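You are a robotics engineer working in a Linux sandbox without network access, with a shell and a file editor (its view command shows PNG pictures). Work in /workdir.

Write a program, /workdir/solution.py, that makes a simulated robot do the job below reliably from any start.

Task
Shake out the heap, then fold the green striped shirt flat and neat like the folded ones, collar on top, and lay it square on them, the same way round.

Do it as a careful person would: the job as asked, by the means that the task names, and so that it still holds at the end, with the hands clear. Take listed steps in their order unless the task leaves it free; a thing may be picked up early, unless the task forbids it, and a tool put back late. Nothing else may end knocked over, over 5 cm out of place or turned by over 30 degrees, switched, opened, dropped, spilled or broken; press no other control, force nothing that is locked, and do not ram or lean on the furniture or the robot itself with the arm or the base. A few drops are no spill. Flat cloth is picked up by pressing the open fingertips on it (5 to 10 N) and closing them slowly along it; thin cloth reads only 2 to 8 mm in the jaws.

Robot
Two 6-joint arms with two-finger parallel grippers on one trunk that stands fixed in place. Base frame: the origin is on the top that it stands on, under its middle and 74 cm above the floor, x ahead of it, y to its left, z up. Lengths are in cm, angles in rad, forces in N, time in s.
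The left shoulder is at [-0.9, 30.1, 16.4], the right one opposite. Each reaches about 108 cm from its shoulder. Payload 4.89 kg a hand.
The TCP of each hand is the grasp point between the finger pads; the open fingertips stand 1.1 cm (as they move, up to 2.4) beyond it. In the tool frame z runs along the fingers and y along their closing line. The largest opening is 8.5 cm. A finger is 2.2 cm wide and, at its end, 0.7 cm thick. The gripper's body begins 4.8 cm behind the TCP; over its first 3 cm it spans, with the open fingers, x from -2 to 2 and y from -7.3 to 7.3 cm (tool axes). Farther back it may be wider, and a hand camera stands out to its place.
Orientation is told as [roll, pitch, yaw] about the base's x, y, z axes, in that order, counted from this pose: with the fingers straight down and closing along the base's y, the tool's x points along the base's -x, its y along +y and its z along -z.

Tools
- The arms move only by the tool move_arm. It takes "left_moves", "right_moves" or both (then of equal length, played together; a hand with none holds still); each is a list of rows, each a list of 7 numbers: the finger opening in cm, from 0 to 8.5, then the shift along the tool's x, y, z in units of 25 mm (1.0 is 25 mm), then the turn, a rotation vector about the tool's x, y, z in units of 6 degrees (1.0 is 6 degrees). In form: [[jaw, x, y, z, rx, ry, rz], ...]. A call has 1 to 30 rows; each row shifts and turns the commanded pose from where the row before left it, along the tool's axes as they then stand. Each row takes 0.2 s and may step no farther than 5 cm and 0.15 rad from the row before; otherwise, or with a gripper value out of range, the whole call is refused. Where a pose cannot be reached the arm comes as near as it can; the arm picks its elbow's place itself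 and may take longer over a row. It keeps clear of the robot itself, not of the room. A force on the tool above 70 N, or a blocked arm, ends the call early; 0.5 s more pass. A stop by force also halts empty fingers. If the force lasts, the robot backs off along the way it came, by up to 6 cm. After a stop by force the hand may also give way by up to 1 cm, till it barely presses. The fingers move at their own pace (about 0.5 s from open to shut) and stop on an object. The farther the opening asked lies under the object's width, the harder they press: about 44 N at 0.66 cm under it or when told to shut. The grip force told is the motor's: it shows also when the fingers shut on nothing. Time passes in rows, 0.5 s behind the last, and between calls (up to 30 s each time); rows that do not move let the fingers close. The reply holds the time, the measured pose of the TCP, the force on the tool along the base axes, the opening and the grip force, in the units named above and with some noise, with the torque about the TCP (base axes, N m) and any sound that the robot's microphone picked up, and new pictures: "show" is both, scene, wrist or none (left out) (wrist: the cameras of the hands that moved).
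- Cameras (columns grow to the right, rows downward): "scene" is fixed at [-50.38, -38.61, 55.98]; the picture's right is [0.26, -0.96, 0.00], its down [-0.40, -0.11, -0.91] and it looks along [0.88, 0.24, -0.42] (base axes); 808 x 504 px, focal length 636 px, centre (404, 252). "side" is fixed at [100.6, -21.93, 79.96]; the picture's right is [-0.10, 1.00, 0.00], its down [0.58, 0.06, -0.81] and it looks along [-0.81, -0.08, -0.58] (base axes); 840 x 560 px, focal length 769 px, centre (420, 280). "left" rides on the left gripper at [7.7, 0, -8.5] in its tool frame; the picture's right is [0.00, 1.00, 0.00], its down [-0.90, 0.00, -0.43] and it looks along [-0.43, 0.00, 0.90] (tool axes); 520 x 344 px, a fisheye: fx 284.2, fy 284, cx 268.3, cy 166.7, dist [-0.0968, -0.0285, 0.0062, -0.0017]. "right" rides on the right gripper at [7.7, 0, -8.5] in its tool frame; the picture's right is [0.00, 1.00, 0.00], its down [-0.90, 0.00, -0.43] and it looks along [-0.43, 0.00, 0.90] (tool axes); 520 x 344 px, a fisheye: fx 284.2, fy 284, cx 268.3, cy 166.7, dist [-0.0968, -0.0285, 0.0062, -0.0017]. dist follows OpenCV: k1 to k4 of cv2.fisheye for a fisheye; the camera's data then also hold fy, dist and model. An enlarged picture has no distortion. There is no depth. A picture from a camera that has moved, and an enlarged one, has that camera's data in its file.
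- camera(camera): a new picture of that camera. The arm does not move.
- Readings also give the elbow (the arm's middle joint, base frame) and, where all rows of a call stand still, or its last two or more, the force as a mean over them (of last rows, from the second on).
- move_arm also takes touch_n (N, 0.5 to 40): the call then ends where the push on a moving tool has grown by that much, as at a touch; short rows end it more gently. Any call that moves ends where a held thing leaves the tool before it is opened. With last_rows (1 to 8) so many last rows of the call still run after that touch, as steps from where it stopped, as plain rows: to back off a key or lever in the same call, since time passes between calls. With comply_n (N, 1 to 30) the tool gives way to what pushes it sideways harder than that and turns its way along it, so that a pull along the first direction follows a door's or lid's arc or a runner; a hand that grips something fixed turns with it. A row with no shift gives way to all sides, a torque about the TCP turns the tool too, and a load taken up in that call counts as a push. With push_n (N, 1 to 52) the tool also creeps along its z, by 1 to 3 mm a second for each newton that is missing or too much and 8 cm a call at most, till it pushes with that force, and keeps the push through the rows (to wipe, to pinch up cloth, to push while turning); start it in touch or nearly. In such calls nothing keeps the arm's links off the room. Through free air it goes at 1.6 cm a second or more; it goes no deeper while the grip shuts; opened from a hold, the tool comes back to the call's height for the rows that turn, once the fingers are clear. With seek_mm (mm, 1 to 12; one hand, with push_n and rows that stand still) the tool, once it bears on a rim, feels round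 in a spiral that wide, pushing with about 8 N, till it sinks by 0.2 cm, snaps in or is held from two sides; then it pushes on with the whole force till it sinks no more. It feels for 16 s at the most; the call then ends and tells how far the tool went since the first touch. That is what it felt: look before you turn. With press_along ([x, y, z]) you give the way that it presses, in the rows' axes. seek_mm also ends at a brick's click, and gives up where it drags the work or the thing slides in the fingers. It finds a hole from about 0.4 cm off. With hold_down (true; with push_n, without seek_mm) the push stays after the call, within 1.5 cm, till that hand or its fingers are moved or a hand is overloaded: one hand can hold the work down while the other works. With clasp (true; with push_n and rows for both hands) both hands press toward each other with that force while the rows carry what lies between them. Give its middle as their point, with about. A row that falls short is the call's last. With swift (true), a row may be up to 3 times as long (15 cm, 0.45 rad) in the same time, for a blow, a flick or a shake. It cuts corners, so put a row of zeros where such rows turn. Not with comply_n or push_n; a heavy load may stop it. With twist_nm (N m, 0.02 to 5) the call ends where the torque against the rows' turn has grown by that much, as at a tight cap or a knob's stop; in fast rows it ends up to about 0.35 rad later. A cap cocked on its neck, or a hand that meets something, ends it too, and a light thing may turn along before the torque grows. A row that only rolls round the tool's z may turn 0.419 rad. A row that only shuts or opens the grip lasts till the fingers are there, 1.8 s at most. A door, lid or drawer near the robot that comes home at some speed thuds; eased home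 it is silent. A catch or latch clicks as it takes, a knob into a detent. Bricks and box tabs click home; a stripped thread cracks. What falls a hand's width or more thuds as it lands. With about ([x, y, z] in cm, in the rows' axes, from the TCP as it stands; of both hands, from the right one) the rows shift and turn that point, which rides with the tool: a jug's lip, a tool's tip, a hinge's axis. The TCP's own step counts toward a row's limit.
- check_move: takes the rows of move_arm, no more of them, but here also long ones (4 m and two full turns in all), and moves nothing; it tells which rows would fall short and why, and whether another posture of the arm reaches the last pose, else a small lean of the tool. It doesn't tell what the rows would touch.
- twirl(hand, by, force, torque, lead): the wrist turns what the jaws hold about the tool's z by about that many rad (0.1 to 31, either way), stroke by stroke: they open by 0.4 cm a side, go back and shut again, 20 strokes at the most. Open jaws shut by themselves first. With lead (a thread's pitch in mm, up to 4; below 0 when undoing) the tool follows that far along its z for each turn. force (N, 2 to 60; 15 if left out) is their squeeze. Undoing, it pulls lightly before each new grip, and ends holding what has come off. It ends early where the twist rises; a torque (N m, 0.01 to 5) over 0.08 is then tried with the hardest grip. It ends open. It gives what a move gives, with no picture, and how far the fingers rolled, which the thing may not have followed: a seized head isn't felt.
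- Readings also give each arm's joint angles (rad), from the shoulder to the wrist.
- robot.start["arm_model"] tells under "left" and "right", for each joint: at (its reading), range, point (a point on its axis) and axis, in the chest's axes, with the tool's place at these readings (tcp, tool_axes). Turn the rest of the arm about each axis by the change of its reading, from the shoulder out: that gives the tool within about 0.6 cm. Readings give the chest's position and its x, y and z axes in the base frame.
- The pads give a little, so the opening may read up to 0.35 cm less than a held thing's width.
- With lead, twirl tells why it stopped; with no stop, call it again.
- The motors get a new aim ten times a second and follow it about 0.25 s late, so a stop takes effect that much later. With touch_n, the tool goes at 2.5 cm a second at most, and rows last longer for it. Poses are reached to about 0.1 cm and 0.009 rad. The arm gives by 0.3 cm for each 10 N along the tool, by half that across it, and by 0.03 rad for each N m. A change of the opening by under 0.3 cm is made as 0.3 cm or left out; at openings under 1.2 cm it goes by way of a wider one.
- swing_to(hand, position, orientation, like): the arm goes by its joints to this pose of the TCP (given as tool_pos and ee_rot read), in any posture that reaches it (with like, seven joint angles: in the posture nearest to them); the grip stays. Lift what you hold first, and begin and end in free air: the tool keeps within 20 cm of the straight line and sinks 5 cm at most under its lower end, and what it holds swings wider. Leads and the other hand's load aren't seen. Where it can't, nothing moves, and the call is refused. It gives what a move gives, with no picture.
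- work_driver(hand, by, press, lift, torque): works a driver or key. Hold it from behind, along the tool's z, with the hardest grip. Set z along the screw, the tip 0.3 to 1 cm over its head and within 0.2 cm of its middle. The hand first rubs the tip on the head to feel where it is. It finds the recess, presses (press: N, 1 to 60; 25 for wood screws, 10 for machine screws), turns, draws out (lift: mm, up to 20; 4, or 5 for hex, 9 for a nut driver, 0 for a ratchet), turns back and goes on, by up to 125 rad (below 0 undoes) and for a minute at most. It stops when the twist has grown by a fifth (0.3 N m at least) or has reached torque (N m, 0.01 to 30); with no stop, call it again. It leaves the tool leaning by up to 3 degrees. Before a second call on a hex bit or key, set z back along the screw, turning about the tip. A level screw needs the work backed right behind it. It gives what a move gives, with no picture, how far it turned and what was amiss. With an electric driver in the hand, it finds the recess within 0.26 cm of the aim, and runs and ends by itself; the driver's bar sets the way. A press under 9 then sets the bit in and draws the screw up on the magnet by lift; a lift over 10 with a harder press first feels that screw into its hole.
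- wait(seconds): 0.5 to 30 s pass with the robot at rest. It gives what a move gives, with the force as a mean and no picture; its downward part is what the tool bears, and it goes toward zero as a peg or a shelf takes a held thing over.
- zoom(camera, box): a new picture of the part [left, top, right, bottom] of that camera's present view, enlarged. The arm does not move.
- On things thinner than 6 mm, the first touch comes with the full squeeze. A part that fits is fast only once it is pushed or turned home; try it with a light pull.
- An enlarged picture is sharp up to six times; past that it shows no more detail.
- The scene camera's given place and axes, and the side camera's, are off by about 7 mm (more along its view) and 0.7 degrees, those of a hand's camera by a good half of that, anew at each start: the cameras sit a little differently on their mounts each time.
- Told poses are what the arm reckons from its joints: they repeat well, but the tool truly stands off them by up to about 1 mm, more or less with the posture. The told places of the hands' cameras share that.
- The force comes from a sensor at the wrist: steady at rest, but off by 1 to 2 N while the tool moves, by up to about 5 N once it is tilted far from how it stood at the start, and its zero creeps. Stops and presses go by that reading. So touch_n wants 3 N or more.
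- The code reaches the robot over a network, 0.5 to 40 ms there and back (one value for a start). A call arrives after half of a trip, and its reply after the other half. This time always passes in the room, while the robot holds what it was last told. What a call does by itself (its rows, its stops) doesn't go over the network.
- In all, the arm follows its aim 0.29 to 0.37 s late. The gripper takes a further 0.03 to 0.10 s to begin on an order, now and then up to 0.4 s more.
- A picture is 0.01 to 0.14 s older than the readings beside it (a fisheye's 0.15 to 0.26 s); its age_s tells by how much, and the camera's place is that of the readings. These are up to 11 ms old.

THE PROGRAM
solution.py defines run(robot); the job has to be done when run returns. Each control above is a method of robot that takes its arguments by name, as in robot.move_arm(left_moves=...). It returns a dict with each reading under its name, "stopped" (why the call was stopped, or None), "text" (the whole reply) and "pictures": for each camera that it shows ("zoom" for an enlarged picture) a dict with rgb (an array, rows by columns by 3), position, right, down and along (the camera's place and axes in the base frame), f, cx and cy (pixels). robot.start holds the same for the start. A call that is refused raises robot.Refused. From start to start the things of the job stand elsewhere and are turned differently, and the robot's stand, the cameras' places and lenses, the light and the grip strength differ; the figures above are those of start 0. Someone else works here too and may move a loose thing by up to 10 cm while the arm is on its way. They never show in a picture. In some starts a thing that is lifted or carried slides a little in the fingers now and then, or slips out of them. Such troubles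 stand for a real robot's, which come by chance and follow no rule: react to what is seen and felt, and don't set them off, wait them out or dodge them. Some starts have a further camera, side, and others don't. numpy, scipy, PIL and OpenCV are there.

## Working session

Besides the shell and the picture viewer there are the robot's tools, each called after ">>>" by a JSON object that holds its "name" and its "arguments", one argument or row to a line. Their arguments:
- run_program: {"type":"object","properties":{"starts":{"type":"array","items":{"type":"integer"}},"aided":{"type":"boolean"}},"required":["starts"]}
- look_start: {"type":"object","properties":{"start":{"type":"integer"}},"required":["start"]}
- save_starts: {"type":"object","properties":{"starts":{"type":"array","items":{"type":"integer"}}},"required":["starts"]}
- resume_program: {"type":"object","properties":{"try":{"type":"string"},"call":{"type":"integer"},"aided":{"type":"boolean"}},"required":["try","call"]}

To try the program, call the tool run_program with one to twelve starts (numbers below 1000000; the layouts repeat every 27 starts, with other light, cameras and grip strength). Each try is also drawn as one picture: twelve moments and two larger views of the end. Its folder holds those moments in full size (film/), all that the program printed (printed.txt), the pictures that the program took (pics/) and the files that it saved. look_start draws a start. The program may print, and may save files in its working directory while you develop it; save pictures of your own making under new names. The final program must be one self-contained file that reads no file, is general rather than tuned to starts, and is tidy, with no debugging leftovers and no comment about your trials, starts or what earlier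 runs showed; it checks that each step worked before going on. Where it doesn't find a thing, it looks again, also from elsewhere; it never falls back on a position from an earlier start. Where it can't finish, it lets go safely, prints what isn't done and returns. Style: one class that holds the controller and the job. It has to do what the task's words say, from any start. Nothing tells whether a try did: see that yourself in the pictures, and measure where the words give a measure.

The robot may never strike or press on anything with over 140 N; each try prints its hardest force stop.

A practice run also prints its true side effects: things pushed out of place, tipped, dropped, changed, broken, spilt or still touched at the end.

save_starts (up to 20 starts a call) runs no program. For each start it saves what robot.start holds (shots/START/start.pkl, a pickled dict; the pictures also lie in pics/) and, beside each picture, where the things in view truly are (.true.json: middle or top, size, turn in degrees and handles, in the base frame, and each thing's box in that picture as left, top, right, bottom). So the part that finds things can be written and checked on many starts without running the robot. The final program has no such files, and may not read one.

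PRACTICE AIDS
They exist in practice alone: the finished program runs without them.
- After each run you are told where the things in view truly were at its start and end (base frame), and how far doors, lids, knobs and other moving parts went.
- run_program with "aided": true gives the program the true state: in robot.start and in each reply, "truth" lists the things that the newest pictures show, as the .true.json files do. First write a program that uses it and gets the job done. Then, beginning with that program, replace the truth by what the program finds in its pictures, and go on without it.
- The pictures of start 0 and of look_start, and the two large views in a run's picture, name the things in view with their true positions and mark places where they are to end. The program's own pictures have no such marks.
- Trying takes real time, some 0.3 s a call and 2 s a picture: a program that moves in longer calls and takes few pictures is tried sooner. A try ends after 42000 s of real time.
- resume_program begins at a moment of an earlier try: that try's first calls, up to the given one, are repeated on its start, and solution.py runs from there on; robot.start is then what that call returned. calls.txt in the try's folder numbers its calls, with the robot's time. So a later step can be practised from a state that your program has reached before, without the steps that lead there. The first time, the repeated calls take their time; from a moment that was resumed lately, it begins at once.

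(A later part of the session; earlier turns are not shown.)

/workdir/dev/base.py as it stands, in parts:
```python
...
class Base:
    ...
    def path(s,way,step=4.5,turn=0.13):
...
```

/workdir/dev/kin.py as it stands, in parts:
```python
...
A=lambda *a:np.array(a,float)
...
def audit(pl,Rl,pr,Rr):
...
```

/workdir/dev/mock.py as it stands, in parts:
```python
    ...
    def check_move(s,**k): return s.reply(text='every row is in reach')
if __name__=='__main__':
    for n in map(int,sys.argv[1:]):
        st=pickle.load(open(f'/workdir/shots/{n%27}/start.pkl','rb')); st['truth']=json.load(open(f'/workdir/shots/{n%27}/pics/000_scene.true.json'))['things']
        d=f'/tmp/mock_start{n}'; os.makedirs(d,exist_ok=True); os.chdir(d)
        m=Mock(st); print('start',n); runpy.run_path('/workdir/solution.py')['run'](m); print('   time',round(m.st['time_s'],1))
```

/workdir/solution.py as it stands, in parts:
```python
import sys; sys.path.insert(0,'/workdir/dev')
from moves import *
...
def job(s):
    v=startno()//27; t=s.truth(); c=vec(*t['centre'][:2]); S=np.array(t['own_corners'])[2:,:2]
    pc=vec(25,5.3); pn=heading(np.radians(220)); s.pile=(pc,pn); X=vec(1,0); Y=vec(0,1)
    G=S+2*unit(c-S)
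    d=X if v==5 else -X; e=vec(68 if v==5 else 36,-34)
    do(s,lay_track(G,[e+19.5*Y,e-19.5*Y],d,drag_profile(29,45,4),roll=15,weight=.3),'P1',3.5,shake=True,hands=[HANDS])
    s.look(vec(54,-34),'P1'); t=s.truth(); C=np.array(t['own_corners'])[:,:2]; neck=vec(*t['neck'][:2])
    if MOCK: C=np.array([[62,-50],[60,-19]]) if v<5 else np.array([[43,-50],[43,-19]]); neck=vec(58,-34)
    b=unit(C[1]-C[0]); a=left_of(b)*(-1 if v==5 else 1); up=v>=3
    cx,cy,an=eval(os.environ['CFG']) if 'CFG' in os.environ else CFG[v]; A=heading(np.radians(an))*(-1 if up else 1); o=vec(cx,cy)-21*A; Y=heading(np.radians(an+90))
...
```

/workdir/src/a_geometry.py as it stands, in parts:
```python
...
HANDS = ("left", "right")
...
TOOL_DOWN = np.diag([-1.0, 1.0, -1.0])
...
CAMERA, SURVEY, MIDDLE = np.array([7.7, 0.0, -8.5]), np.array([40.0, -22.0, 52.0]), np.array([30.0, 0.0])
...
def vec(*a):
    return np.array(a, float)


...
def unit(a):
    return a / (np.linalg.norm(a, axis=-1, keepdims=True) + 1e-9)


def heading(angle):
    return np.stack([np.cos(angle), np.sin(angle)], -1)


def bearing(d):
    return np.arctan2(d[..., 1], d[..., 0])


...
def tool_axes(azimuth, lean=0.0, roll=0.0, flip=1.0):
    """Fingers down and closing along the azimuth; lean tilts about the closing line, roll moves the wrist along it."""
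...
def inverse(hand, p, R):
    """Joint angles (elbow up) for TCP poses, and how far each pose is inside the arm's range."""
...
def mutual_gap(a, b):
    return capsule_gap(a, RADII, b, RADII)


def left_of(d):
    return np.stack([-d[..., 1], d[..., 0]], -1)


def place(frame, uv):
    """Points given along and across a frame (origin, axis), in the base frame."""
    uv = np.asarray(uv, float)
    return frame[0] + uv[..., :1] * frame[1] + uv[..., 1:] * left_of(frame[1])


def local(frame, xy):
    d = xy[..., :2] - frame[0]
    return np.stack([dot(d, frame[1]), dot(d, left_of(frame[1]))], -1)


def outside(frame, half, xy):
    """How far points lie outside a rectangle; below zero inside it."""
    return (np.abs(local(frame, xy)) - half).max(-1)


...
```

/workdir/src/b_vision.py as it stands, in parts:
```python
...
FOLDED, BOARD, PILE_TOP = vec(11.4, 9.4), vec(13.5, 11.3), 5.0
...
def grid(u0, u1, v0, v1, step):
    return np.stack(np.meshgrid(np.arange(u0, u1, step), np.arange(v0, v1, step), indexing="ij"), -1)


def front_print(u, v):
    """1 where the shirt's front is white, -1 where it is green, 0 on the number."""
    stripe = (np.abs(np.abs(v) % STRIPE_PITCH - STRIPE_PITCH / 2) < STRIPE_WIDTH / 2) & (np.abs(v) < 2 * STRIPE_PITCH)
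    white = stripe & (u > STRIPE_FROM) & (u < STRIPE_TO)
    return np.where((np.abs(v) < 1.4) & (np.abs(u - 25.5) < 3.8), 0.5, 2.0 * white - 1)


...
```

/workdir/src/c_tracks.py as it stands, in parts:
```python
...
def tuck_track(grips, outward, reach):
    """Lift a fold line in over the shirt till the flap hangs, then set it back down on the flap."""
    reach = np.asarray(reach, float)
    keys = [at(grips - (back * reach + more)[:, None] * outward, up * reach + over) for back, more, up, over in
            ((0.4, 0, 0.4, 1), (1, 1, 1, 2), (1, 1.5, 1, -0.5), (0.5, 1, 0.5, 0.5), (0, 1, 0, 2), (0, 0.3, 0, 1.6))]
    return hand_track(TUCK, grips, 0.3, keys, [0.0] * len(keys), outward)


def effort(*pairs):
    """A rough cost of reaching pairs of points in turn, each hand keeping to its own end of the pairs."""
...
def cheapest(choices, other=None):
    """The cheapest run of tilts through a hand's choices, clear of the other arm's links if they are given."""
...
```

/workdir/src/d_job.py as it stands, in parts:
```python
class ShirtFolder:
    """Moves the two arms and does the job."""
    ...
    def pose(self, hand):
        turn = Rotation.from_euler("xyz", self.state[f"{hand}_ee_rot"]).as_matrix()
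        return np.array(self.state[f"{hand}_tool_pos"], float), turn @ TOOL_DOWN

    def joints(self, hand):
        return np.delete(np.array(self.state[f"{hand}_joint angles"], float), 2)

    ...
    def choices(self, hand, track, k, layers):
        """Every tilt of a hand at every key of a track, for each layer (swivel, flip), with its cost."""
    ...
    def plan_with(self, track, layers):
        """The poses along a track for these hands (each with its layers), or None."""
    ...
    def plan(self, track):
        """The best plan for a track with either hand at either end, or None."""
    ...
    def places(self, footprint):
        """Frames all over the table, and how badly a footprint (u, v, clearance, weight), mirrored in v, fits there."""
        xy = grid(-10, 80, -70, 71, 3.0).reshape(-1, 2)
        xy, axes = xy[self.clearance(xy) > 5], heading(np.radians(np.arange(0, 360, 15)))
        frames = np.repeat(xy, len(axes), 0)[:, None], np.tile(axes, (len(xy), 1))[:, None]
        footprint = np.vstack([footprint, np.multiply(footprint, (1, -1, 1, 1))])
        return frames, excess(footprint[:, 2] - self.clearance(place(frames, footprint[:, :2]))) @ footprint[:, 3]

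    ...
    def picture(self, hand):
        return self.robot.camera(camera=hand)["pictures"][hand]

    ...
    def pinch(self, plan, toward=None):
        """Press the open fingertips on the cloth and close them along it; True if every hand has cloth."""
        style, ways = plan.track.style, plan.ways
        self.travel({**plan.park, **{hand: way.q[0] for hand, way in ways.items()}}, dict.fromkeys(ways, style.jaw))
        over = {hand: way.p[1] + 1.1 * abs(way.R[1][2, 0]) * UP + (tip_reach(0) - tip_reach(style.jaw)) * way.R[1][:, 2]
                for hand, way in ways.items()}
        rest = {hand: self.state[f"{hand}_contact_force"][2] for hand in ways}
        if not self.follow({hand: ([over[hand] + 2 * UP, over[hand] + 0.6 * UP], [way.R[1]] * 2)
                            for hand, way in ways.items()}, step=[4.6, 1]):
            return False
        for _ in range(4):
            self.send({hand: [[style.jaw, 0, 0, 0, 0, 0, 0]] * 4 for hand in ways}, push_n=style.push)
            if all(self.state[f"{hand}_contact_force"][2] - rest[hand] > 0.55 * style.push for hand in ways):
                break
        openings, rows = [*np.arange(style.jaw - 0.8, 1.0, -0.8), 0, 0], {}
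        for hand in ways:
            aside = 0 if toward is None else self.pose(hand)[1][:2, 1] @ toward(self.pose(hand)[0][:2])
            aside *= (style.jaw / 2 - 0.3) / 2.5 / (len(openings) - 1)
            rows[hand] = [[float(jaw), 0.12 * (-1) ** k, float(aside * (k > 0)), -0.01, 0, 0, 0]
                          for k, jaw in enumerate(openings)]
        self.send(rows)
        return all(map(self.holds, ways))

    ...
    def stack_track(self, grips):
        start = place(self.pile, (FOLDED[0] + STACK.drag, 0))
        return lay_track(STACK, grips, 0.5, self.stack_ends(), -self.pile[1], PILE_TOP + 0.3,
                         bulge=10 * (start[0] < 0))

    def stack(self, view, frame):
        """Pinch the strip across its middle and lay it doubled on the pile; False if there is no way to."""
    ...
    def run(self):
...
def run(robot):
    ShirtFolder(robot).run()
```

```bash
cd /workdir; cat > dev/build.sh <<'E'
#!/bin/bash
# build.sh [tail]  -> solution.py
cd /workdir; cat src/a_geometry.py src/b_vision.py src/c_tracks.py src/d_job.py $1 > ${OUT:-solution.py}
E
chmod +x dev/build.sh
cat > dev/sim.py <<'E'
import sys,os,pickle,json,time,traceback; sys.path.insert(0,'/workdir/dev')
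from kin import audit
exec(''.join(open(f'/workdir/src/{n}.py').read() for n in ('a_geometry','b_vision','c_tracks','d_job'))+(open(os.environ['TAIL']).read() if 'TAIL' in os.environ else ''))
LAY=json.load(open('/workdir/dev/layouts.json'))
vv,uu=np.mgrid[:344,:520]; x,y=(uu-268.3)/284.2,(vv-166.7)/284.; rd=np.hypot(x,y)+1e-9; th=rd.copy(); K=[-0.0968,-0.0285,0.0062,-0.0017]
for _ in range(30): th=np.clip(th+rd-th*np.polyval([*K[::-1],1],th**2),0,1.3)
RAY=np.stack([np.sin(th)*x/rd,np.sin(th)*y/rd,np.cos(th)],-1)
GREEN,WHITE=(50,140,80),(225,225,220)
def body(u,v):
    v=np.abs(v); top=np.where(v<5,41+.35*v,42.8-.38*(v-5))
    return (u>0)&(u<top)&((v<16.1)|(u>26)&(v<25-.55*np.abs(u-31)))
class Sim:
    class Refused(Exception): pass
    def __init__(s,n):
        s.start=pickle.load(open(f'/workdir/shots/{n%27}/start.pkl','rb')); s.st=dict(s.start); s.n=0; L=LAY[str(n%27)]; s.rng=np.random.default_rng(n)
        s.table=((np.array(L['table'][0]),np.array(L['table'][1])),np.array(L['table'][2])); s.pile=tuple(map(np.array,L['seen_pile']))
        C=np.array(L['heap']['own_corners'])[:,:2]; s.kind='heap'; s.fr=(C[2:].mean(0),unit(C[2]-C[3])); s.face=1 if (n//27)%2 else -1; s.tucked=set(); s.grip={}; s.log=[]; s.trail=[]; s.worst=(9,)
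        s.shapes=[]
    def reply(s,**k): return {**s.st,'stopped':None,'text':'',**k}
    def tip(s,h):
        R=Rotation.from_euler('xyz',s.st[h+'_ee_rot']).as_matrix()@TOOL_DOWN; return np.array(s.st[h+'_tool_pos'])+2.4*R[:,2],R
    def move_arm(s,left_moves=None,right_moves=None,swift=False,push_n=0,**kw):
        s.n+=1; T={}; n=len(left_moves or right_moves); assert 0<n<=30; rel=False
        for h,rows in zip(HANDS,(left_moves,right_moves)):
            p=np.array(s.st[h+'_tool_pos'],float);R=s.tip(h)[1];P=[];Q=[]
            for r in rows or [[0,0,0,0,0,0,0]]*n:
                r=np.array(r,float);k=3 if swift else 1
                assert np.linalg.norm(r[1:4])*2.5<=5*k and np.linalg.norm(r[4:])*np.radians(6)<=.15*k and 0<=r[0]<=8.5,r
                p=p+R@r[1:4]*2.5;R=R@Rotation.from_rotvec(r[4:]*np.radians(6)).as_matrix();P.append(p);Q.append(R)
            T[h]=(np.array(P),np.array(Q))
            if rows:
                if h in s.grip and r[0]>0: rel=True; s.grip[h]=(s.grip[h],s.tip(h)[0][:2])
                s.st[h+'_tool_pos']=p.tolist(); s.st[h+'_ee_rot']=Rotation.from_matrix(R@TOOL_DOWN).as_euler('xyz').tolist(); s.st[h+'_joint angles']=np.insert(inverse(h,p,R)[0],2,0).tolist()
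                s.st[h+'_width']=float(r[0]) or .4; s.st[h+'_contact_force']=[0,0,push_n]
                if r[0]==0 and h not in s.grip: s.grip[h]=local(s.fr,s.tip(h)[0])*(1,s.face); s.trail=[]
        s.trail+=list(np.mean([(T[h][0]+2.4*T[h][1][:,:,2]) for h in s.grip],0)) if s.grip and not rel else []
        if rel: s.release()
        g=audit(*T['left'],*T['right']); k=min(g,key=lambda k:g[k].min()); s.worst=min(s.worst,(round(float(g[k].min()),1),s.n,str(k)))
        s.st['time_s']+=.2*n+.5
        return s.reply()
    def release(s):
        G,E=map(np.array,zip(*s.grip.values())); s.grip={}
        if len(G)==1: s.kind='heap'; s.fr=(E[0],s.fr[1]); s.log.append('drag'); return
        d=unit(s.trail[-1][:2]-s.trail[-5][:2]); b=unit(E[0]-E[1]); a=left_of(b)*np.sign(left_of(b)@d)
        if s.kind=='heap': s.face=s.face*np.sign(left_of(a)@b)*np.sign(G[0,0]-G[1,0]); s.fr=(E.mean(0)-26*a,a); s.kind='half'
        elif G[:,0].max()<5: s.face=np.sign(G[0,1]-G[1,1])*np.sign(left_of(-a)@b); s.fr=(E.mean(0)+a*G[0,0],-a); s.kind='flat'; s.tucked=set()
        elif np.ptp(G[:,0])>20: s.tucked.add(np.sign(G[0,1])); s.log.append('tuck'); return
        else:
            s.face=np.sign(G[0,1]-G[1,1])*np.sign(left_of(-a)@b); s.fr=(E.mean(0)+a*(G[0,0]+1.2),-a); s.kind='pack'
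            s.log.append(f'pack {local(s.pile,place(s.fr,(31.4,0))).round(1)} face {s.face:.0f}'); return
        s.log.append(f"{s.kind}{'+' if s.face>0 else '-'} {place(s.fr,(21 if s.kind=='flat' else 13,0)).round().astype(int)} {np.degrees(bearing(s.fr[1])):.0f}"); s.shapes.append((s.kind,s.fr))
    def draw(s,hit):
        xy=hit(0); img=np.where((outside(*s.table,xy)<0)[...,None],(170,105,60),(190,150,108)).astype(np.uint8)
        def put(m,u,v,face=1): img[m]=GREEN; img[m&(front_print(u,v)>0)&(face>0)]=WHITE
        img[outside(s.pile,BOARD,hit(1))<0]=(190,150,90)
        u,v=np.moveaxis(local(s.pile,hit(5)),-1,0); u=u+31.4; put(body(u,v)&(u>20)&(np.abs(v)<9.4),u,v)
        u,v=np.moveaxis(local(s.fr,hit(7.5 if s.kind=='pack' else .5)),-1,0)
        if s.kind=='heap': put((np.hypot(u/10.3,v/7.5)<1)&(np.abs(u)+.9*np.abs(v)<10.3),u*.7+v+20,v*.7-u)
        else:
            m=body(u,v)
            for t in s.tucked: m&=t*v<9.3
            put(m&{'half':u<28,'pack':u>20.2,'flat':True}[s.kind],u,v,s.face)
        return img
    def camera(s,camera):
        p,R=s.tip(camera); p=p-2.4*R[:,2]; e=p+R@CAMERA; A=np.array([R@a for a in ([0,1,0],unit(vec(-.9,0,-.43)),unit(vec(-.43,0,.9)))]); d=RAY@A; dz=np.minimum(d[...,2:],-.02)
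        img=s.draw(lambda z:e[:2]+d[...,:2]*(z-e[2])/dz); s.st['time_s']+=.05
        return s.reply(pictures={camera:dict(rgb=img,position=e,right=A[0],down=A[1],along=A[2],f=284.2,fy=284.,cx=268.3,cy=166.7,dist=K,model='fisheye')})
    def zoom(s,camera,box): return s.reply(pictures={'zoom':s.start['pictures']['scene']})
def one(n):
    m=Sim(n); t0=time.time(); d=f'/tmp/mock_start{n}'; os.makedirs(d,exist_ok=True); os.chdir(d); os.system('rm -f log.txt')
    try: run(m)
    except Exception: m.log.append(traceback.format_exc()[-int(os.environ.get('TB',70)):])
    xy=grid(-30,90,-75,75,.75)[::-1,::-1]; im=m.draw(lambda z:xy)[...,::-1].copy(); P=lambda q:np.stack([(75-q[...,1])/.75,(90-q[...,0])/.75],-1).astype(np.int32)
    for c in ((6,42),(6,-42),(0,0)): cv2.circle(im,tuple(map(int,P(vec(*c)))),10,(60,60,60),-1)
    for k,fr in m.shapes: cv2.polylines(im,[P(place(fr,[(0,-16),(0,16),(26,16),(27,24),(27,-24),(26,-16)] if k=='half' else [(0,-16),(0,16),(26,16),(31,25),(43,5),(43,-5),(31,-25),(26,-16)]))],True,(255,0,0) if k=='half' else (0,0,255),1)
    cv2.putText(im,str(n),(3,14),0,.5,(0,0,0),1)
    return f"{n} t={m.st['time_s']:.0f} cpu={time.time()-t0:.0f} {m.worst if m.worst[0]<-.3 else ''} "+' | '.join(m.log),im
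if __name__=='__main__':
    import multiprocessing as mp; cv2.setNumThreads(1); ims=[]
    for t,im in mp.Pool(2).imap(one,[int(n) for n in sys.argv[1:]]): print(t,flush=True); ims.append(im)
    ims+=[0*ims[0]]*(-len(ims)%9); cv2.imwrite('/workdir/dev/m1.jpg',np.vstack([np.hstack(ims[i:i+9]) for i in range(0,len(ims),9)]))
E
OMP_NUM_THREADS=1 TB=700 timeout 500 python dev/sim.py 15 42
```

```text
15 t=115 cpu=9  half+ [ 32 -40] -165 | flat+ [ 47 -28] -135 | tuck | tuck | pack [ 0.2 -0. ] face 1
42 t=113 cpu=8  half- [ 32 -40] -165 | flat+ [ 47 -28] -30 | tuck | tuck | pack [ 0.2 -0. ] face 1
```

```bash
cd /workdir; OMP_NUM_THREADS=1 timeout 570 python dev/sim.py $(seq 0 53)
```

```text
0 t=207 cpu=40  half- [23  2] 30 | tuck | tuck | tuck | tuck | tuck | tuck | tuck
1 t=120 cpu=9 (-9.0, 27, "('left', 'reach')") half+ [ 32 -10] 135 | flat+ [ 35 -13] -135 | tuck | tuck | pack [ 0.1 -0. ] face 1
2 t=123 cpu=11  half- [35  5] -135 | flat+ [41  5] -30 | tuck | tuck | pack [0.2 0. ] face 1
3 t=118 cpu=8  half+ [ 32 -10] 135 | flat+ [32 -7] -135 | tuck | tuck | pack [ 0.1 -0. ] face 1
4 t=121 cpu=9  half+ [ 32 -10] 135 | flat+ [ 35 -10] -135 | tuck | tuck | pack [ 0.2 -0. ] face 1
5 t=124 cpu=11 (-2.1, 11, "('w3', 'up')") half+ [ 20 -22] -135 | flat+ [ 23 -16] -120 | tuck | tuck | pack [ 0.2 -0. ] face 1
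6 t=113 cpu=10  half+ [23 -4] 165 | flat+ [ 29 -13] -105 | tuck | tuck | pack [0.1 0. ] face 1
7 t=125 cpu=16  half- [23 -1] 15 | flat+ [17  8] -75 | tuck | tuck | pack [0.2 0. ] face 1
8 t=118 cpu=9  half+ [ 32 -31] -150 | flat+ [32 -7] -135 | tuck | tuck | pack [ 0.2 -0. ] face 1
9 t=118 cpu=9 (-9.0, 27, "('left', 'reach')") half+ [ 32 -10] 135 | flat+ [ 35 -13] -135 | tuck | tuck | pack [ 0.1 -0. ] face 1
10 t=114 cpu=9  half+ [ 35 -16] -150 | flat+ [ 41 -16] -135 | tuck | tuck | pack [ 0.2 -0. ] face 1
11 t=115 cpu=10  half- [35 -7] -0 | flat+ [ 29 -10] -105 | tuck | tuck | pack [ 0.1 -0. ] face 1
12 t=118 cpu=22 (-1.8, 10, "('w3', 'up')") half+ [ 20 -25] -135 | flat+ [ 32 -13] -90 | tuck | tuck | pack [0.1 0. ] face 1
13 t=120 cpu=10  half- [35  8] -135 | flat+ [41  5] -30 | tuck | tuck | pack [0.2 0. ] face 1
14 t=114 cpu=8  half+ [ 32 -31] -150 | flat+ [ 35 -10] -135 | tuck | tuck | pack [0.1 0. ] face 1
15 t=115 cpu=9  half+ [ 32 -40] -165 | flat+ [ 47 -28] -135 | tuck | tuck | pack [ 0.2 -0. ] face 1
16 t=112 cpu=9  half+ [ 32 -40] -165 | flat+ [ 44 -22] -135 | tuck | tuck | pack [ 0.1 -0. ] face 1
17 t=128 cpu=10  half+ [38 14] 30 | flat+ [41  2] -30 | tuck | tuck | pack [0.2 0. ] face 1
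18 t=209 cpu=30  half- [ 32 -10] -45 | tuck | tuck | tuck | tuck | tuck | tuck | tuck
19 t=125 cpu=29 (-3.3, 10, "('left', 'w2', 'mast')") half+ [ 23 -16] -105 | flat+ [ 32 -10] -75 | tuck | tuck | pack [ 0.2 -0. ] face 1
20 t=201 cpu=28  half+ [29 -4] 150 | tuck | tuck | tuck | tuck | tuck | tuck | tuck
21 t=125 cpu=27 (-2.0, 10, "('left', 'w2', 'mast')") half+ [ 23 -16] -105 | flat+ [ 32 -10] -75 | tuck | tuck | pack [ 0.2 -0. ] face 1
22 t=111 cpu=8  half+ [ 32 -31] -150 | flat+ [ 35 -10] -135 | tuck | tuck | pack [ 0.1 -0. ] face 1
23 t=118 cpu=10  half- [ 35 -10] -0 | flat+ [ 23 -19] 150 | tuck | tuck | pack [ 0.2 -0. ] face 1
24 t=115 cpu=12 (-1.8, 10, "('w3', 'up')") half+ [ 20 -25] -135 | flat+ [ 23 -16] -120 | tuck | tuck | pack [ 0.2 -0. ] face 1
25 t=112 cpu=7 (-1.0, 11, "('w3', 'w2')") half+ [ 35 -10] -135 | flat+ [ 35 -10] -135 | tuck | tuck | pack [ 0.2 -0. ] face 1
26 t=118 cpu=9  half- [32 -7] 0 | flat+ [29 -9] -90 | tuck | tuck | pack [0.2 0. ] face 1
27 t=211 cpu=42  half+ [23  2] 30 | tuck | pack [12.5 25.9] face -1 | pack [3.3 6.1] face -1 | pack [3.6 6.7] face -1 | pack [ 31.4 -17. ] face 1 | pack [ 26.3 -20.6] face 1 | pack [33. -7.] face 1
28 t=120 cpu=7  half- [ 32 -10] 135 | flat+ [ 32 -13] -105 | tuck | tuck | pack [ 0.1 -0. ] face 1
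29 t=126 cpu=8  half+ [35  5] -135 | flat+ [50 14] 90 | tuck | tuck | pack [0.1 0. ] face 1
30 t=112 cpu=7  half- [ 32 -10] 135 | flat+ [ 41 -16] -60 | tuck | tuck | pack [ 0.1 -0. ] face 1
31 t=115 cpu=7  half- [ 32 -10] 135 | flat+ [ 41 -19] -60 | tuck | tuck | pack [ 0.2 -0. ] face 1
32 t=129 cpu=9 (-2.1, 11, "('w3', 'up')") half- [ 20 -22] -135 | flat+ [ 23 -16] -120 | tuck | tuck | pack [ 0.2 -0. ] face 1
33 t=118 cpu=7  half- [23 -4] 165 | flat+ [ 26 -13] -120 | tuck | tuck | pack [0.2 0. ] face 1
34 t=136 cpu=10 (-1.0, 18, "('sh', 'cam')") half+ [23 -1] 15 | flat+ [17  8] -75 | tuck | tuck | pack [0.2 0. ] face 1
35 t=112 cpu=8  half- [ 32 -31] -150 | flat+ [ 41 -19] -60 | tuck | tuck | pack [ 0.2 -0. ] face 1
36 t=114 cpu=7  half- [ 32 -10] 135 | flat+ [ 41 -19] -45 | tuck | tuck | pack [ 0.1 -0. ] face 1
37 t=108 cpu=8  half- [ 35 -16] -150 | flat+ [ 44 -19] -75 | tuck | tuck | pack [0.1 0. ] face 1
38 t=116 cpu=8  half+ [35 -7] -0 | flat+ [ 26 -10] -120 | tuck | tuck | pack [ 0.1 -0. ] face 1
39 t=118 cpu=18 (-1.8, 10, "('w3', 'up')") half- [ 20 -25] -135 | flat+ [ 32 -13] -90 | tuck | tuck | pack [0.1 0. ] face 1
40 t=124 cpu=7  half+ [35  8] -135 | flat+ [50 14] 90 | tuck | tuck | pack [ 0.1 -0. ] face 1
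41 t=111 cpu=8  half- [ 32 -31] -150 | flat+ [ 47 -16] -60 | tuck | tuck | pack [ 0.1 -0. ] face 1
42 t=113 cpu=7  half- [ 32 -40] -165 | flat+ [ 47 -28] -30 | tuck | tuck | pack [ 0.2 -0. ] face 1
43 t=111 cpu=8  half- [ 32 -40] -165 | flat+ [ 38 -22] -60 | tuck | tuck | pack [ 0.1 -0. ] face 1
44 t=122 cpu=9  half- [38 14] 30 | flat+ [50  5] 105 | tuck | tuck | pack [ 0.2 -0. ] face 1
45 t=204 cpu=29  half+ [ 32 -10] -45 | tuck | tuck | tuck | tuck | tuck | tuck | tuck
46 t=134 cpu=27 (-3.3, 10, "('left', 'w2', 'mast')") half- [ 23 -16] -105 | flat+ [ 32 -10] -75 | tuck | tuck | pack [ 0.2 -0. ] face 1
47 t=200 cpu=26  half- [29 -4] 150 | tuck | tuck | tuck | tuck | tuck | tuck | tuck
48 t=128 cpu=29 (-9.3, 45, "('w1', 'w1')") half- [ 23 -16] -105 | flat+ [ 26 -19] -30 | tuck | tuck | pack [ 0.2 -0. ] face 1
49 t=122 cpu=9 (-1.1, 36, "('right', 'w2', 'sh')") half- [ 32 -31] -150 | flat+ [ 41 -10] -45 | tuck | tuck | pack [ 0.2 -0. ] face 1
50 t=118 cpu=8  half+ [ 35 -10] -0 | flat+ [ 32 -13] -90 | tuck | tuck | pack [ 0.1 -0. ] face 1
51 t=117 cpu=22 (-1.8, 10, "('w3', 'up')") half- [ 20 -25] -135 | flat+ [ 29 -16] 120 | tuck | tuck | pack [ 0.2 -0. ] face 1
52 t=114 cpu=9 (-1.0, 11, "('w3', 'w2')") half- [ 35 -10] -135 | flat+ [ 44 -16] -60 | tuck | tuck | pack [ 0.2 -0. ] face 1
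53 t=115 cpu=8  half+ [32 -7] 0 | flat+ [29 -9] -90 | tuck | tuck | pack [0.2 0. ] face 1<string>:135: RuntimeWarning: invalid value encountered in divide
<string>:136: RuntimeWarning: invalid value encountered in divide
<string>:135: RuntimeWarning: invalid value encountered in divide
<string>:136: RuntimeWarning: invalid value encountered in divide
```

```bash
cd /workdir; cat > /tmp/t5.py <<'E'
import sys; sys.argv=sys.argv[:1]; __name__='x'
exec(open('/workdir/dev/sim.py').read())
for n in (0,18,20):
    m=Sim(n); s=ShirtFolder(m); s.table=m.table; s.pile=m.pile
    frames,mis=s.places([(-22, 11, 2, 3), (-11, 11, 1, 2), (0, 11, 2, 3), (11, 11, 1, 2), (21, 10, 2, 3),(22, 0, 1, 2), (-21, 16, 1, 0.6), (-5, 16, 0, 0.3), (12, 23, 0, 0.15),(26, 8, 0, 0.15)])
    tucks = [(TUCK.grips - (LENGTH / 2, 0)) * (1, k) for k in (1, -1)]; middle=np.array([(-1,6.8),(-1,-6.8)])
    g=mis+sum(effort(place(frames,t)) for t in tucks)
    print(n,s.pile[0].round(),np.degrees(bearing(s.pile[1])).round())
    for k in range(14):
        i=g.argmin(); f=frames[0][i,0],frames[1][i,0]; g0=g[i]
        g[(np.linalg.norm(frames[0][:,0]-f[0],axis=1)<14)&(frames[1][:,0]@f[1]>.9)]+=99
        P=[s.plan(t) for t in [s.stack_track(place(f,middle))]+[tuck_track(place(f,t),k*left_of(f[1]),TUCK.reach) for t,k in zip(tucks,(1,-1))]]
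        print('  ',f[0],np.degrees(bearing(f[1])).round(),mis[i].round(1),g0.round(1),[p and round(p.cost,1) for p in P])
E
OMP_NUM_THREADS=1 python /tmp/t5.py 2>&1 | sed 's/np.float64//g'
```

```text
0 [41. 12.] 145.0
   [32. 47.] 105.0 0.1 1.1 [None, (3.9), (0.8)]
   [26. 38.] -120.0 1.5 1.5 [None, (3.3), (8.4)]
   [14. -4.] 150.0 0.8 2.0 [(1.9), None, None]
   [11. -7.] -45.0 0.1 2.6 [None, (1.3), None]
   [20. 47.] 30.0 0.9 3.3 [None, None, None]
   [11.  5.] -165.0 1.5 3.5 [(2.2), None, None]
   [14. -7.] -15.0 1.8 3.9 [(3.6), None, (2.6)]
   [23. 32.] 45.0 3.6 4.3 [None, (4.7), (0.6)]
   [41. 38.] 15.0 3.4 4.4 [(4.0), None, (1.4)]
   [ 5. 20.] 165.0 0.2 4.5 [None, (1.3), None]
   [ 2. 20.] -15.0 0.4 4.9 [None, (3.1), (2.0)]
   [29. 47.] -60.0 1.7 5.0 [None, (1.5), (5.4)]
   [17. 50.] -135.0 2.7 5.1 [None, None, None]
   [26. 41.] 0.0 1.2 5.3 [None, None, None]
18 [-11.  24.] -110.0
   [20. -4.] -105.0 0.0 0.1 [None, (0.6), (1.4)]
   [23. -4.] -75.0 0.0 0.1 [None, (0.3), (2.5)]
   [20. -1.] 90.0 0.0 0.3 [None, (1.5), (0.4)]
   [23. -4.] 120.0 0.2 0.3 [None, None, (0.3)]
   [26. -7.] -15.0 0.2 0.4 [None, None, (4.5)]
   [26. -7.] 60.0 0.2 0.7 [None, (1.2), (0.7)]
   [23. -4.] -135.0 0.4 0.8 [None, (0.8), (3.5)]
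   [26.  5.] -45.0 0.9 1.5 [None, (1.4), (1.9)]
   [ 20. -13.] -165.0 0.1 1.8 [None, None, None]
   [14.  5.] 30.0 0.2 2.0 [None, None, (2.4)]
   [14.  2.] -165.0 0.6 2.1 [None, None, None]
   [ 14. -10.] -45.0 0.1 2.2 [None, None, None]
   [ 29. -10.] 30.0 1.3 2.4 [None, (1.3), (2.4)]
   [ 32. -16.] -135.0 2.6 3.1 [None, (0.9), (1.1)]
20 [-8. 23.] -109.0
   [26. -1.] -60.0 0.0 0.0 [None, (0.6), (2.3)]
   [20. -4.] -105.0 0.0 0.1 [None, (0.6), (1.4)]
   [23. -1.] 90.0 0.0 0.2 [None, (1.5), (0.4)]
   [23. -4.] 120.0 0.2 0.3 [None, None, (0.3)]
   [26. -7.] -150.0 0.0 0.3 [None, (1.9), None]
   [26. -7.] -15.0 0.1 0.4 [None, None, (4.5)]
   [26. -7.] 60.0 0.1 0.5 [None, (1.2), (0.7)]
   [ 32. -13.] -120.0 1.2 1.5 [None, (0.6), (1.0)]
   [ 14. -10.] -45.0 0.1 2.2 [None, None, None]
   [ 29. -10.] 30.0 1.1 2.3 [None, (1.3), (2.4)]
   [14.  2.] -165.0 0.9 2.4 [None, None, None]
   [14.  5.] 30.0 1.3 3.0 [None, None, (2.4)]
   [ 14. -19.] 0.0 0.3 3.2 [None, (2.7), (4.1)]
   [ 11. -19.] 180.0 0.6 3.4 [None, (4.1), (2.8)]
```

View /workdir/dev/m1.jpg

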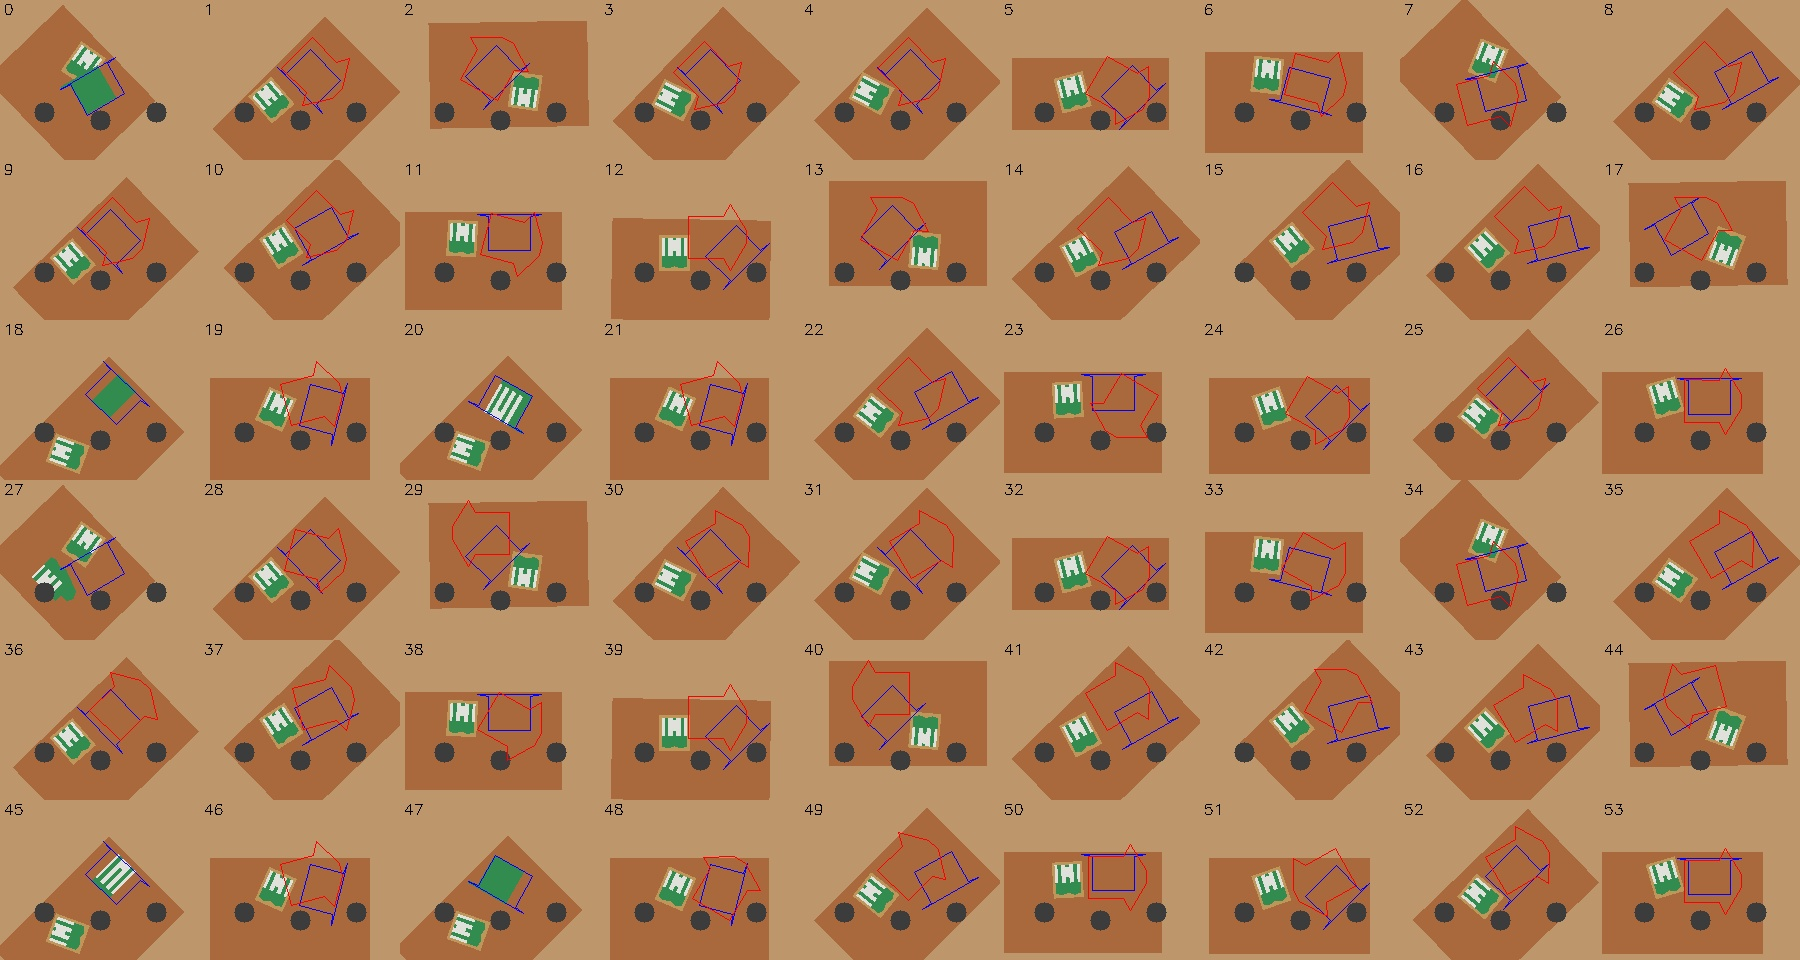

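```bash
cd /workdir; cat > /tmp/t6.py <<'E'
import sys; sys.argv=sys.argv[:1]; __name__='x'
exec(open('/workdir/dev/sim.py').read())
import multiprocessing as mp
FOOT=[(u,v,c,w) for u in np.linspace(-21,21,7) for v,c,w in ((3.5,1,1),(10,1.5,1.2),(15.5,.5,.25))]+[(12,23,0,.15),(26,8,0,.15)]
n=int(os.environ['N'])
m=Sim(n); s=ShirtFolder(m); s.table=m.table; s.pile=m.pile
frames,mis=s.places(FOOT)
tucks = [(TUCK.grips - (LENGTH / 2, 0)) * (1, k) for k in (1, -1)]; middle=np.array([(-1,6.8),(-1,-6.8)])
def f1(i):
    f=frames[0][i,0],frames[1][i,0]
    P=[s.plan(t) for t in [s.stack_track(place(f,middle))]+[tuck_track(place(f,t),k*left_of(f[1]),TUCK.reach) for t,k in zip(tucks,(1,-1))]]
    return f,mis[i],[float(round(p.cost,1)) if p else None for p in P]
e=sum(effort(place(frames,t)) for t in tucks)
I=np.nonzero((mis<6)&(e<25))[0]; print(len(I))
R=mp.Pool(2).map(f1,I[:2500])
ok=[r for r in R if None not in r[2]]; print(len(ok),sum(None not in r[2][1:] for r in R),sum(r[2][0] is not None for r in R))
for f,mi,c in sorted(ok,key=lambda r:r[1]+.5*sum(r[2]))[:12]: print(f[0],np.degrees(bearing(f[1])).round(),mi.round(1),c)
print('tucks only')
for f,mi,c in sorted([r for r in R if None not in r[2][1:] and r[2][0] is None],key=lambda r:r[1]+.5*sum(r[2][1:]))[:8]: print(f[0],np.degrees(bearing(f[1])).round(),mi.round(1),c)
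E
sed -i 's/^R=mp.Pool(2).map(f1,I\[:2500\])/R=list(map(f1,I[:2500]))/' /tmp/t6.py
(N=0 OMP_NUM_THREADS=1 python /tmp/t6.py > /tmp/o0 2>&1 & N=7 OMP_NUM_THREADS=1 python /tmp/t6.py > /tmp/o7 2>&1; wait); cat /tmp/o0 /tmp/o7
```

```text
<string>:135: RuntimeWarning: invalid value encountered in divide
<string>:136: RuntimeWarning: invalid value encountered in divide
469
2 115 114
[ 20. -13.] -135.0 5.6 [2.1, 2.9, 2.3]
[44. 47.] 120.0 5.1 [2.7, 4.2, 3.9]
tucks only
[32. 50.] 105.0 0.7 [None, 3.0, 0.8]
[32. 47.] -75.0 0.8 [None, 0.8, 3.0]
[32. 50.] -75.0 0.3 [None, 1.5, 3.7]
[32. 47.] 105.0 0.8 [None, 3.9, 0.8]
[-1. 20.] 180.0 1.6 [None, 1.3, 2.3]
[32. 50.] 90.0 1.2 [None, 3.9, 0.6]
[29. 50.] 105.0 1.6 [None, 3.1, 0.8]
[29. 50.] -75.0 1.2 [None, 1.4, 3.4]
<string>:135: RuntimeWarning: invalid value encountered in divide
<string>:136: RuntimeWarning: invalid value encountered in divide
840
23 180 361
[44. 44.] 90.0 4.2 [2.5, 1.4, 0.5]
[44. 47.] 120.0 1.4 [2.5, 4.2, 4.0]
[47. 44.] 120.0 1.8 [2.3, 3.5, 4.0]
[17. 11.] 105.0 4.0 [2.5, 1.9, 1.5]
[44. 44.] 120.0 2.4 [2.0, 4.5, 3.2]
[20. -4.] -75.0 4.0 [3.7, 0.5, 2.5]
[44. 41.] 90.0 5.7 [2.4, 1.1, 0.4]
[17.  8.] -90.0 4.7 [3.2, 0.8, 3.5]
[50. 41.] 120.0 3.9 [1.9, 3.1, 4.2]
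[ 20. -16.] -120.0 5.9 [1.4, 2.2, 2.3]
[20. -1.] 105.0 4.8 [4.7, 2.6, 0.8]
[17.  8.] 90.0 5.0 [4.4, 2.4, 1.1]
tucks only
[38. 44.] 90.0 0.3 [None, 2.0, 0.4]
[38. 47.] 90.0 0.7 [None, 1.8, 0.4]
[38. 44.] -90.0 0.5 [None, 0.4, 2.3]
[35. 47.] 90.0 0.5 [None, 2.5, 0.4]
[38. 47.] 105.0 0.3 [None, 2.1, 1.3]
[38. 47.] -75.0 0.5 [None, 1.3, 2.1]
[35. 44.] 90.0 0.9 [None, 2.4, 0.5]
[38. 47.] -90.0 0.6 [None, 0.6, 3.5]
```

```bash
cd /workdir; cat > dev/why.py <<'E'
import sys; __name__='x'
exec(open('/workdir/dev/sim.py').read())
def why(s,t):
    lay=np.array([(t.style.swivels[0],1),(t.style.swivels[0],-1)])
    for hands in itertools.permutations(HANDS,2):
        out=[];W=[]
        for k,h in enumerate(hands):
            c=s.choices(h,t,k,lay)
            if c is None:
                R=tool_axes(t.azimuth[:,None],TILTS[:,0],TILTS[:,1]); q,g=inverse(h,t.points[:,k,None]-2.4*R[...,2],R); g[:2,~CAN_PINCH]=-9
                out.append(f'{h} unreachable keys {np.nonzero(~(g>0).any(1))[0]}'); continue
            w=cheapest(c); W.append((c,w)); bad=np.nonzero((c.cost>BARRED/2).all(2).all(0))[0]
            out.append(f'{h} {w.cost:.0f} {[(int(b),*t.points[b,k].round().astype(int).tolist()) for b in bad] or ""}')
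        if len(W)==2 and max(w.cost for c,w in W)<500:
            bad=[]
            for n in range(len(t.points)):
                L=[c.links[:,n][c.cost[:,n]<500] for c,w in W]; g=mutual_gap(L[0][:,None],L[1][None]).max()
                if g<0: bad.append((n,round(float(g),1)))
            p=s.plan_with(t,dict.fromkeys(hands,lay)); out.append(f'mutual {bad} plan {p and round(p.cost,1)}')
        print('    ',' | '.join(out),'of',len(t.points),'hang',t.hang)
def setup(n):
    m=Sim(n); s=ShirtFolder(m); s.table=m.table; s.pile=m.pile; return s
E
cat > /tmp/t7.py <<'E'
exec(open('/workdir/dev/why.py').read())
middle=np.array([(-1,6.8),(-1,-6.8)])
for n,F in ((0,[(26,38,-120),(29,41,-120),(32,47,105),(32,44,-105)]),(18,[(20,-4,-105),(20,-1,90),(23,-4,-135),(26,5,-45)]),(20,[(20,-4,-105),(26,-1,-60)])):
    s=setup(n)
    for x,y,a in F:
        print(n,x,y,a); why(s,s.stack_track(place((vec(x,y),heading(np.radians(a))),middle)))
E
OMP_NUM_THREADS=1 python /tmp/t7.py 2>&1
```

```text
0 26 38 -120
     left 0  | right 0  | mutual [(0, -4.9), (1, -4.9)] plan None of 15 hang 8
     right 0  | left 1054 [(0, 21, 42, 10)] of 15 hang 8
0 29 41 -120
     left 0  | right 1  | mutual [(0, -4.9), (1, -4.9)] plan None of 15 hang 8
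     right 0  | left 1  | mutual [(0, -0.4), (1, -0.4)] plan None of 15 hang 8
0 32 47 105
     left 1  | right 2  | mutual [(0, -9.0), (1, -9.0)] plan None of 14 hang 7
     right 1  | left 0  | mutual [(0, -0.9), (1, -4.3)] plan None of 14 hang 7
0 32 44 -105
     left 0  | right unreachable keys [0] of 16 hang 9
     right unreachable keys [0] | left 1  of 16 hang 9
18 20 -4 -105
     left 1009 [(18, 1, 35, 15)] | right 2  of 19 hang 12
     right 1  | left 3  | mutual [(1, -0.4), (18, -1.2)] plan None of 19 hang 12
18 20 -1 90
     left 1010 [(17, 1, 35, 15)] | right 1  of 18 hang 11
     right 2  | left 2  | mutual [(1, -0.7), (17, -1.2)] plan None of 18 hang 11
18 23 -4 -135
     left 1009 [(18, 1, 35, 15)] | right 1  of 19 hang 12
     right 1  | left 2  | mutual [(18, -1.2)] plan None of 19 hang 12
18 26 5 -45
     left 1009 [(18, 1, 35, 15)] | right 1  of 19 hang 12
     right 1  | left 2  | mutual [(18, -1.2)] plan None of 19 hang 12
20 20 -4 -105
     left 1026 [(16, 3, 34, 15)] | right 2  of 17 hang 10
     right 1  | left 2  | mutual [(1, -0.4), (16, -2.1)] plan None of 17 hang 10
20 26 -1 -60
     left 1026 [(18, 3, 34, 15)] | right 1  of 19 hang 12
     right 1  | left 2  | mutual [(18, -2.1)] plan None of 19 hang 12
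```

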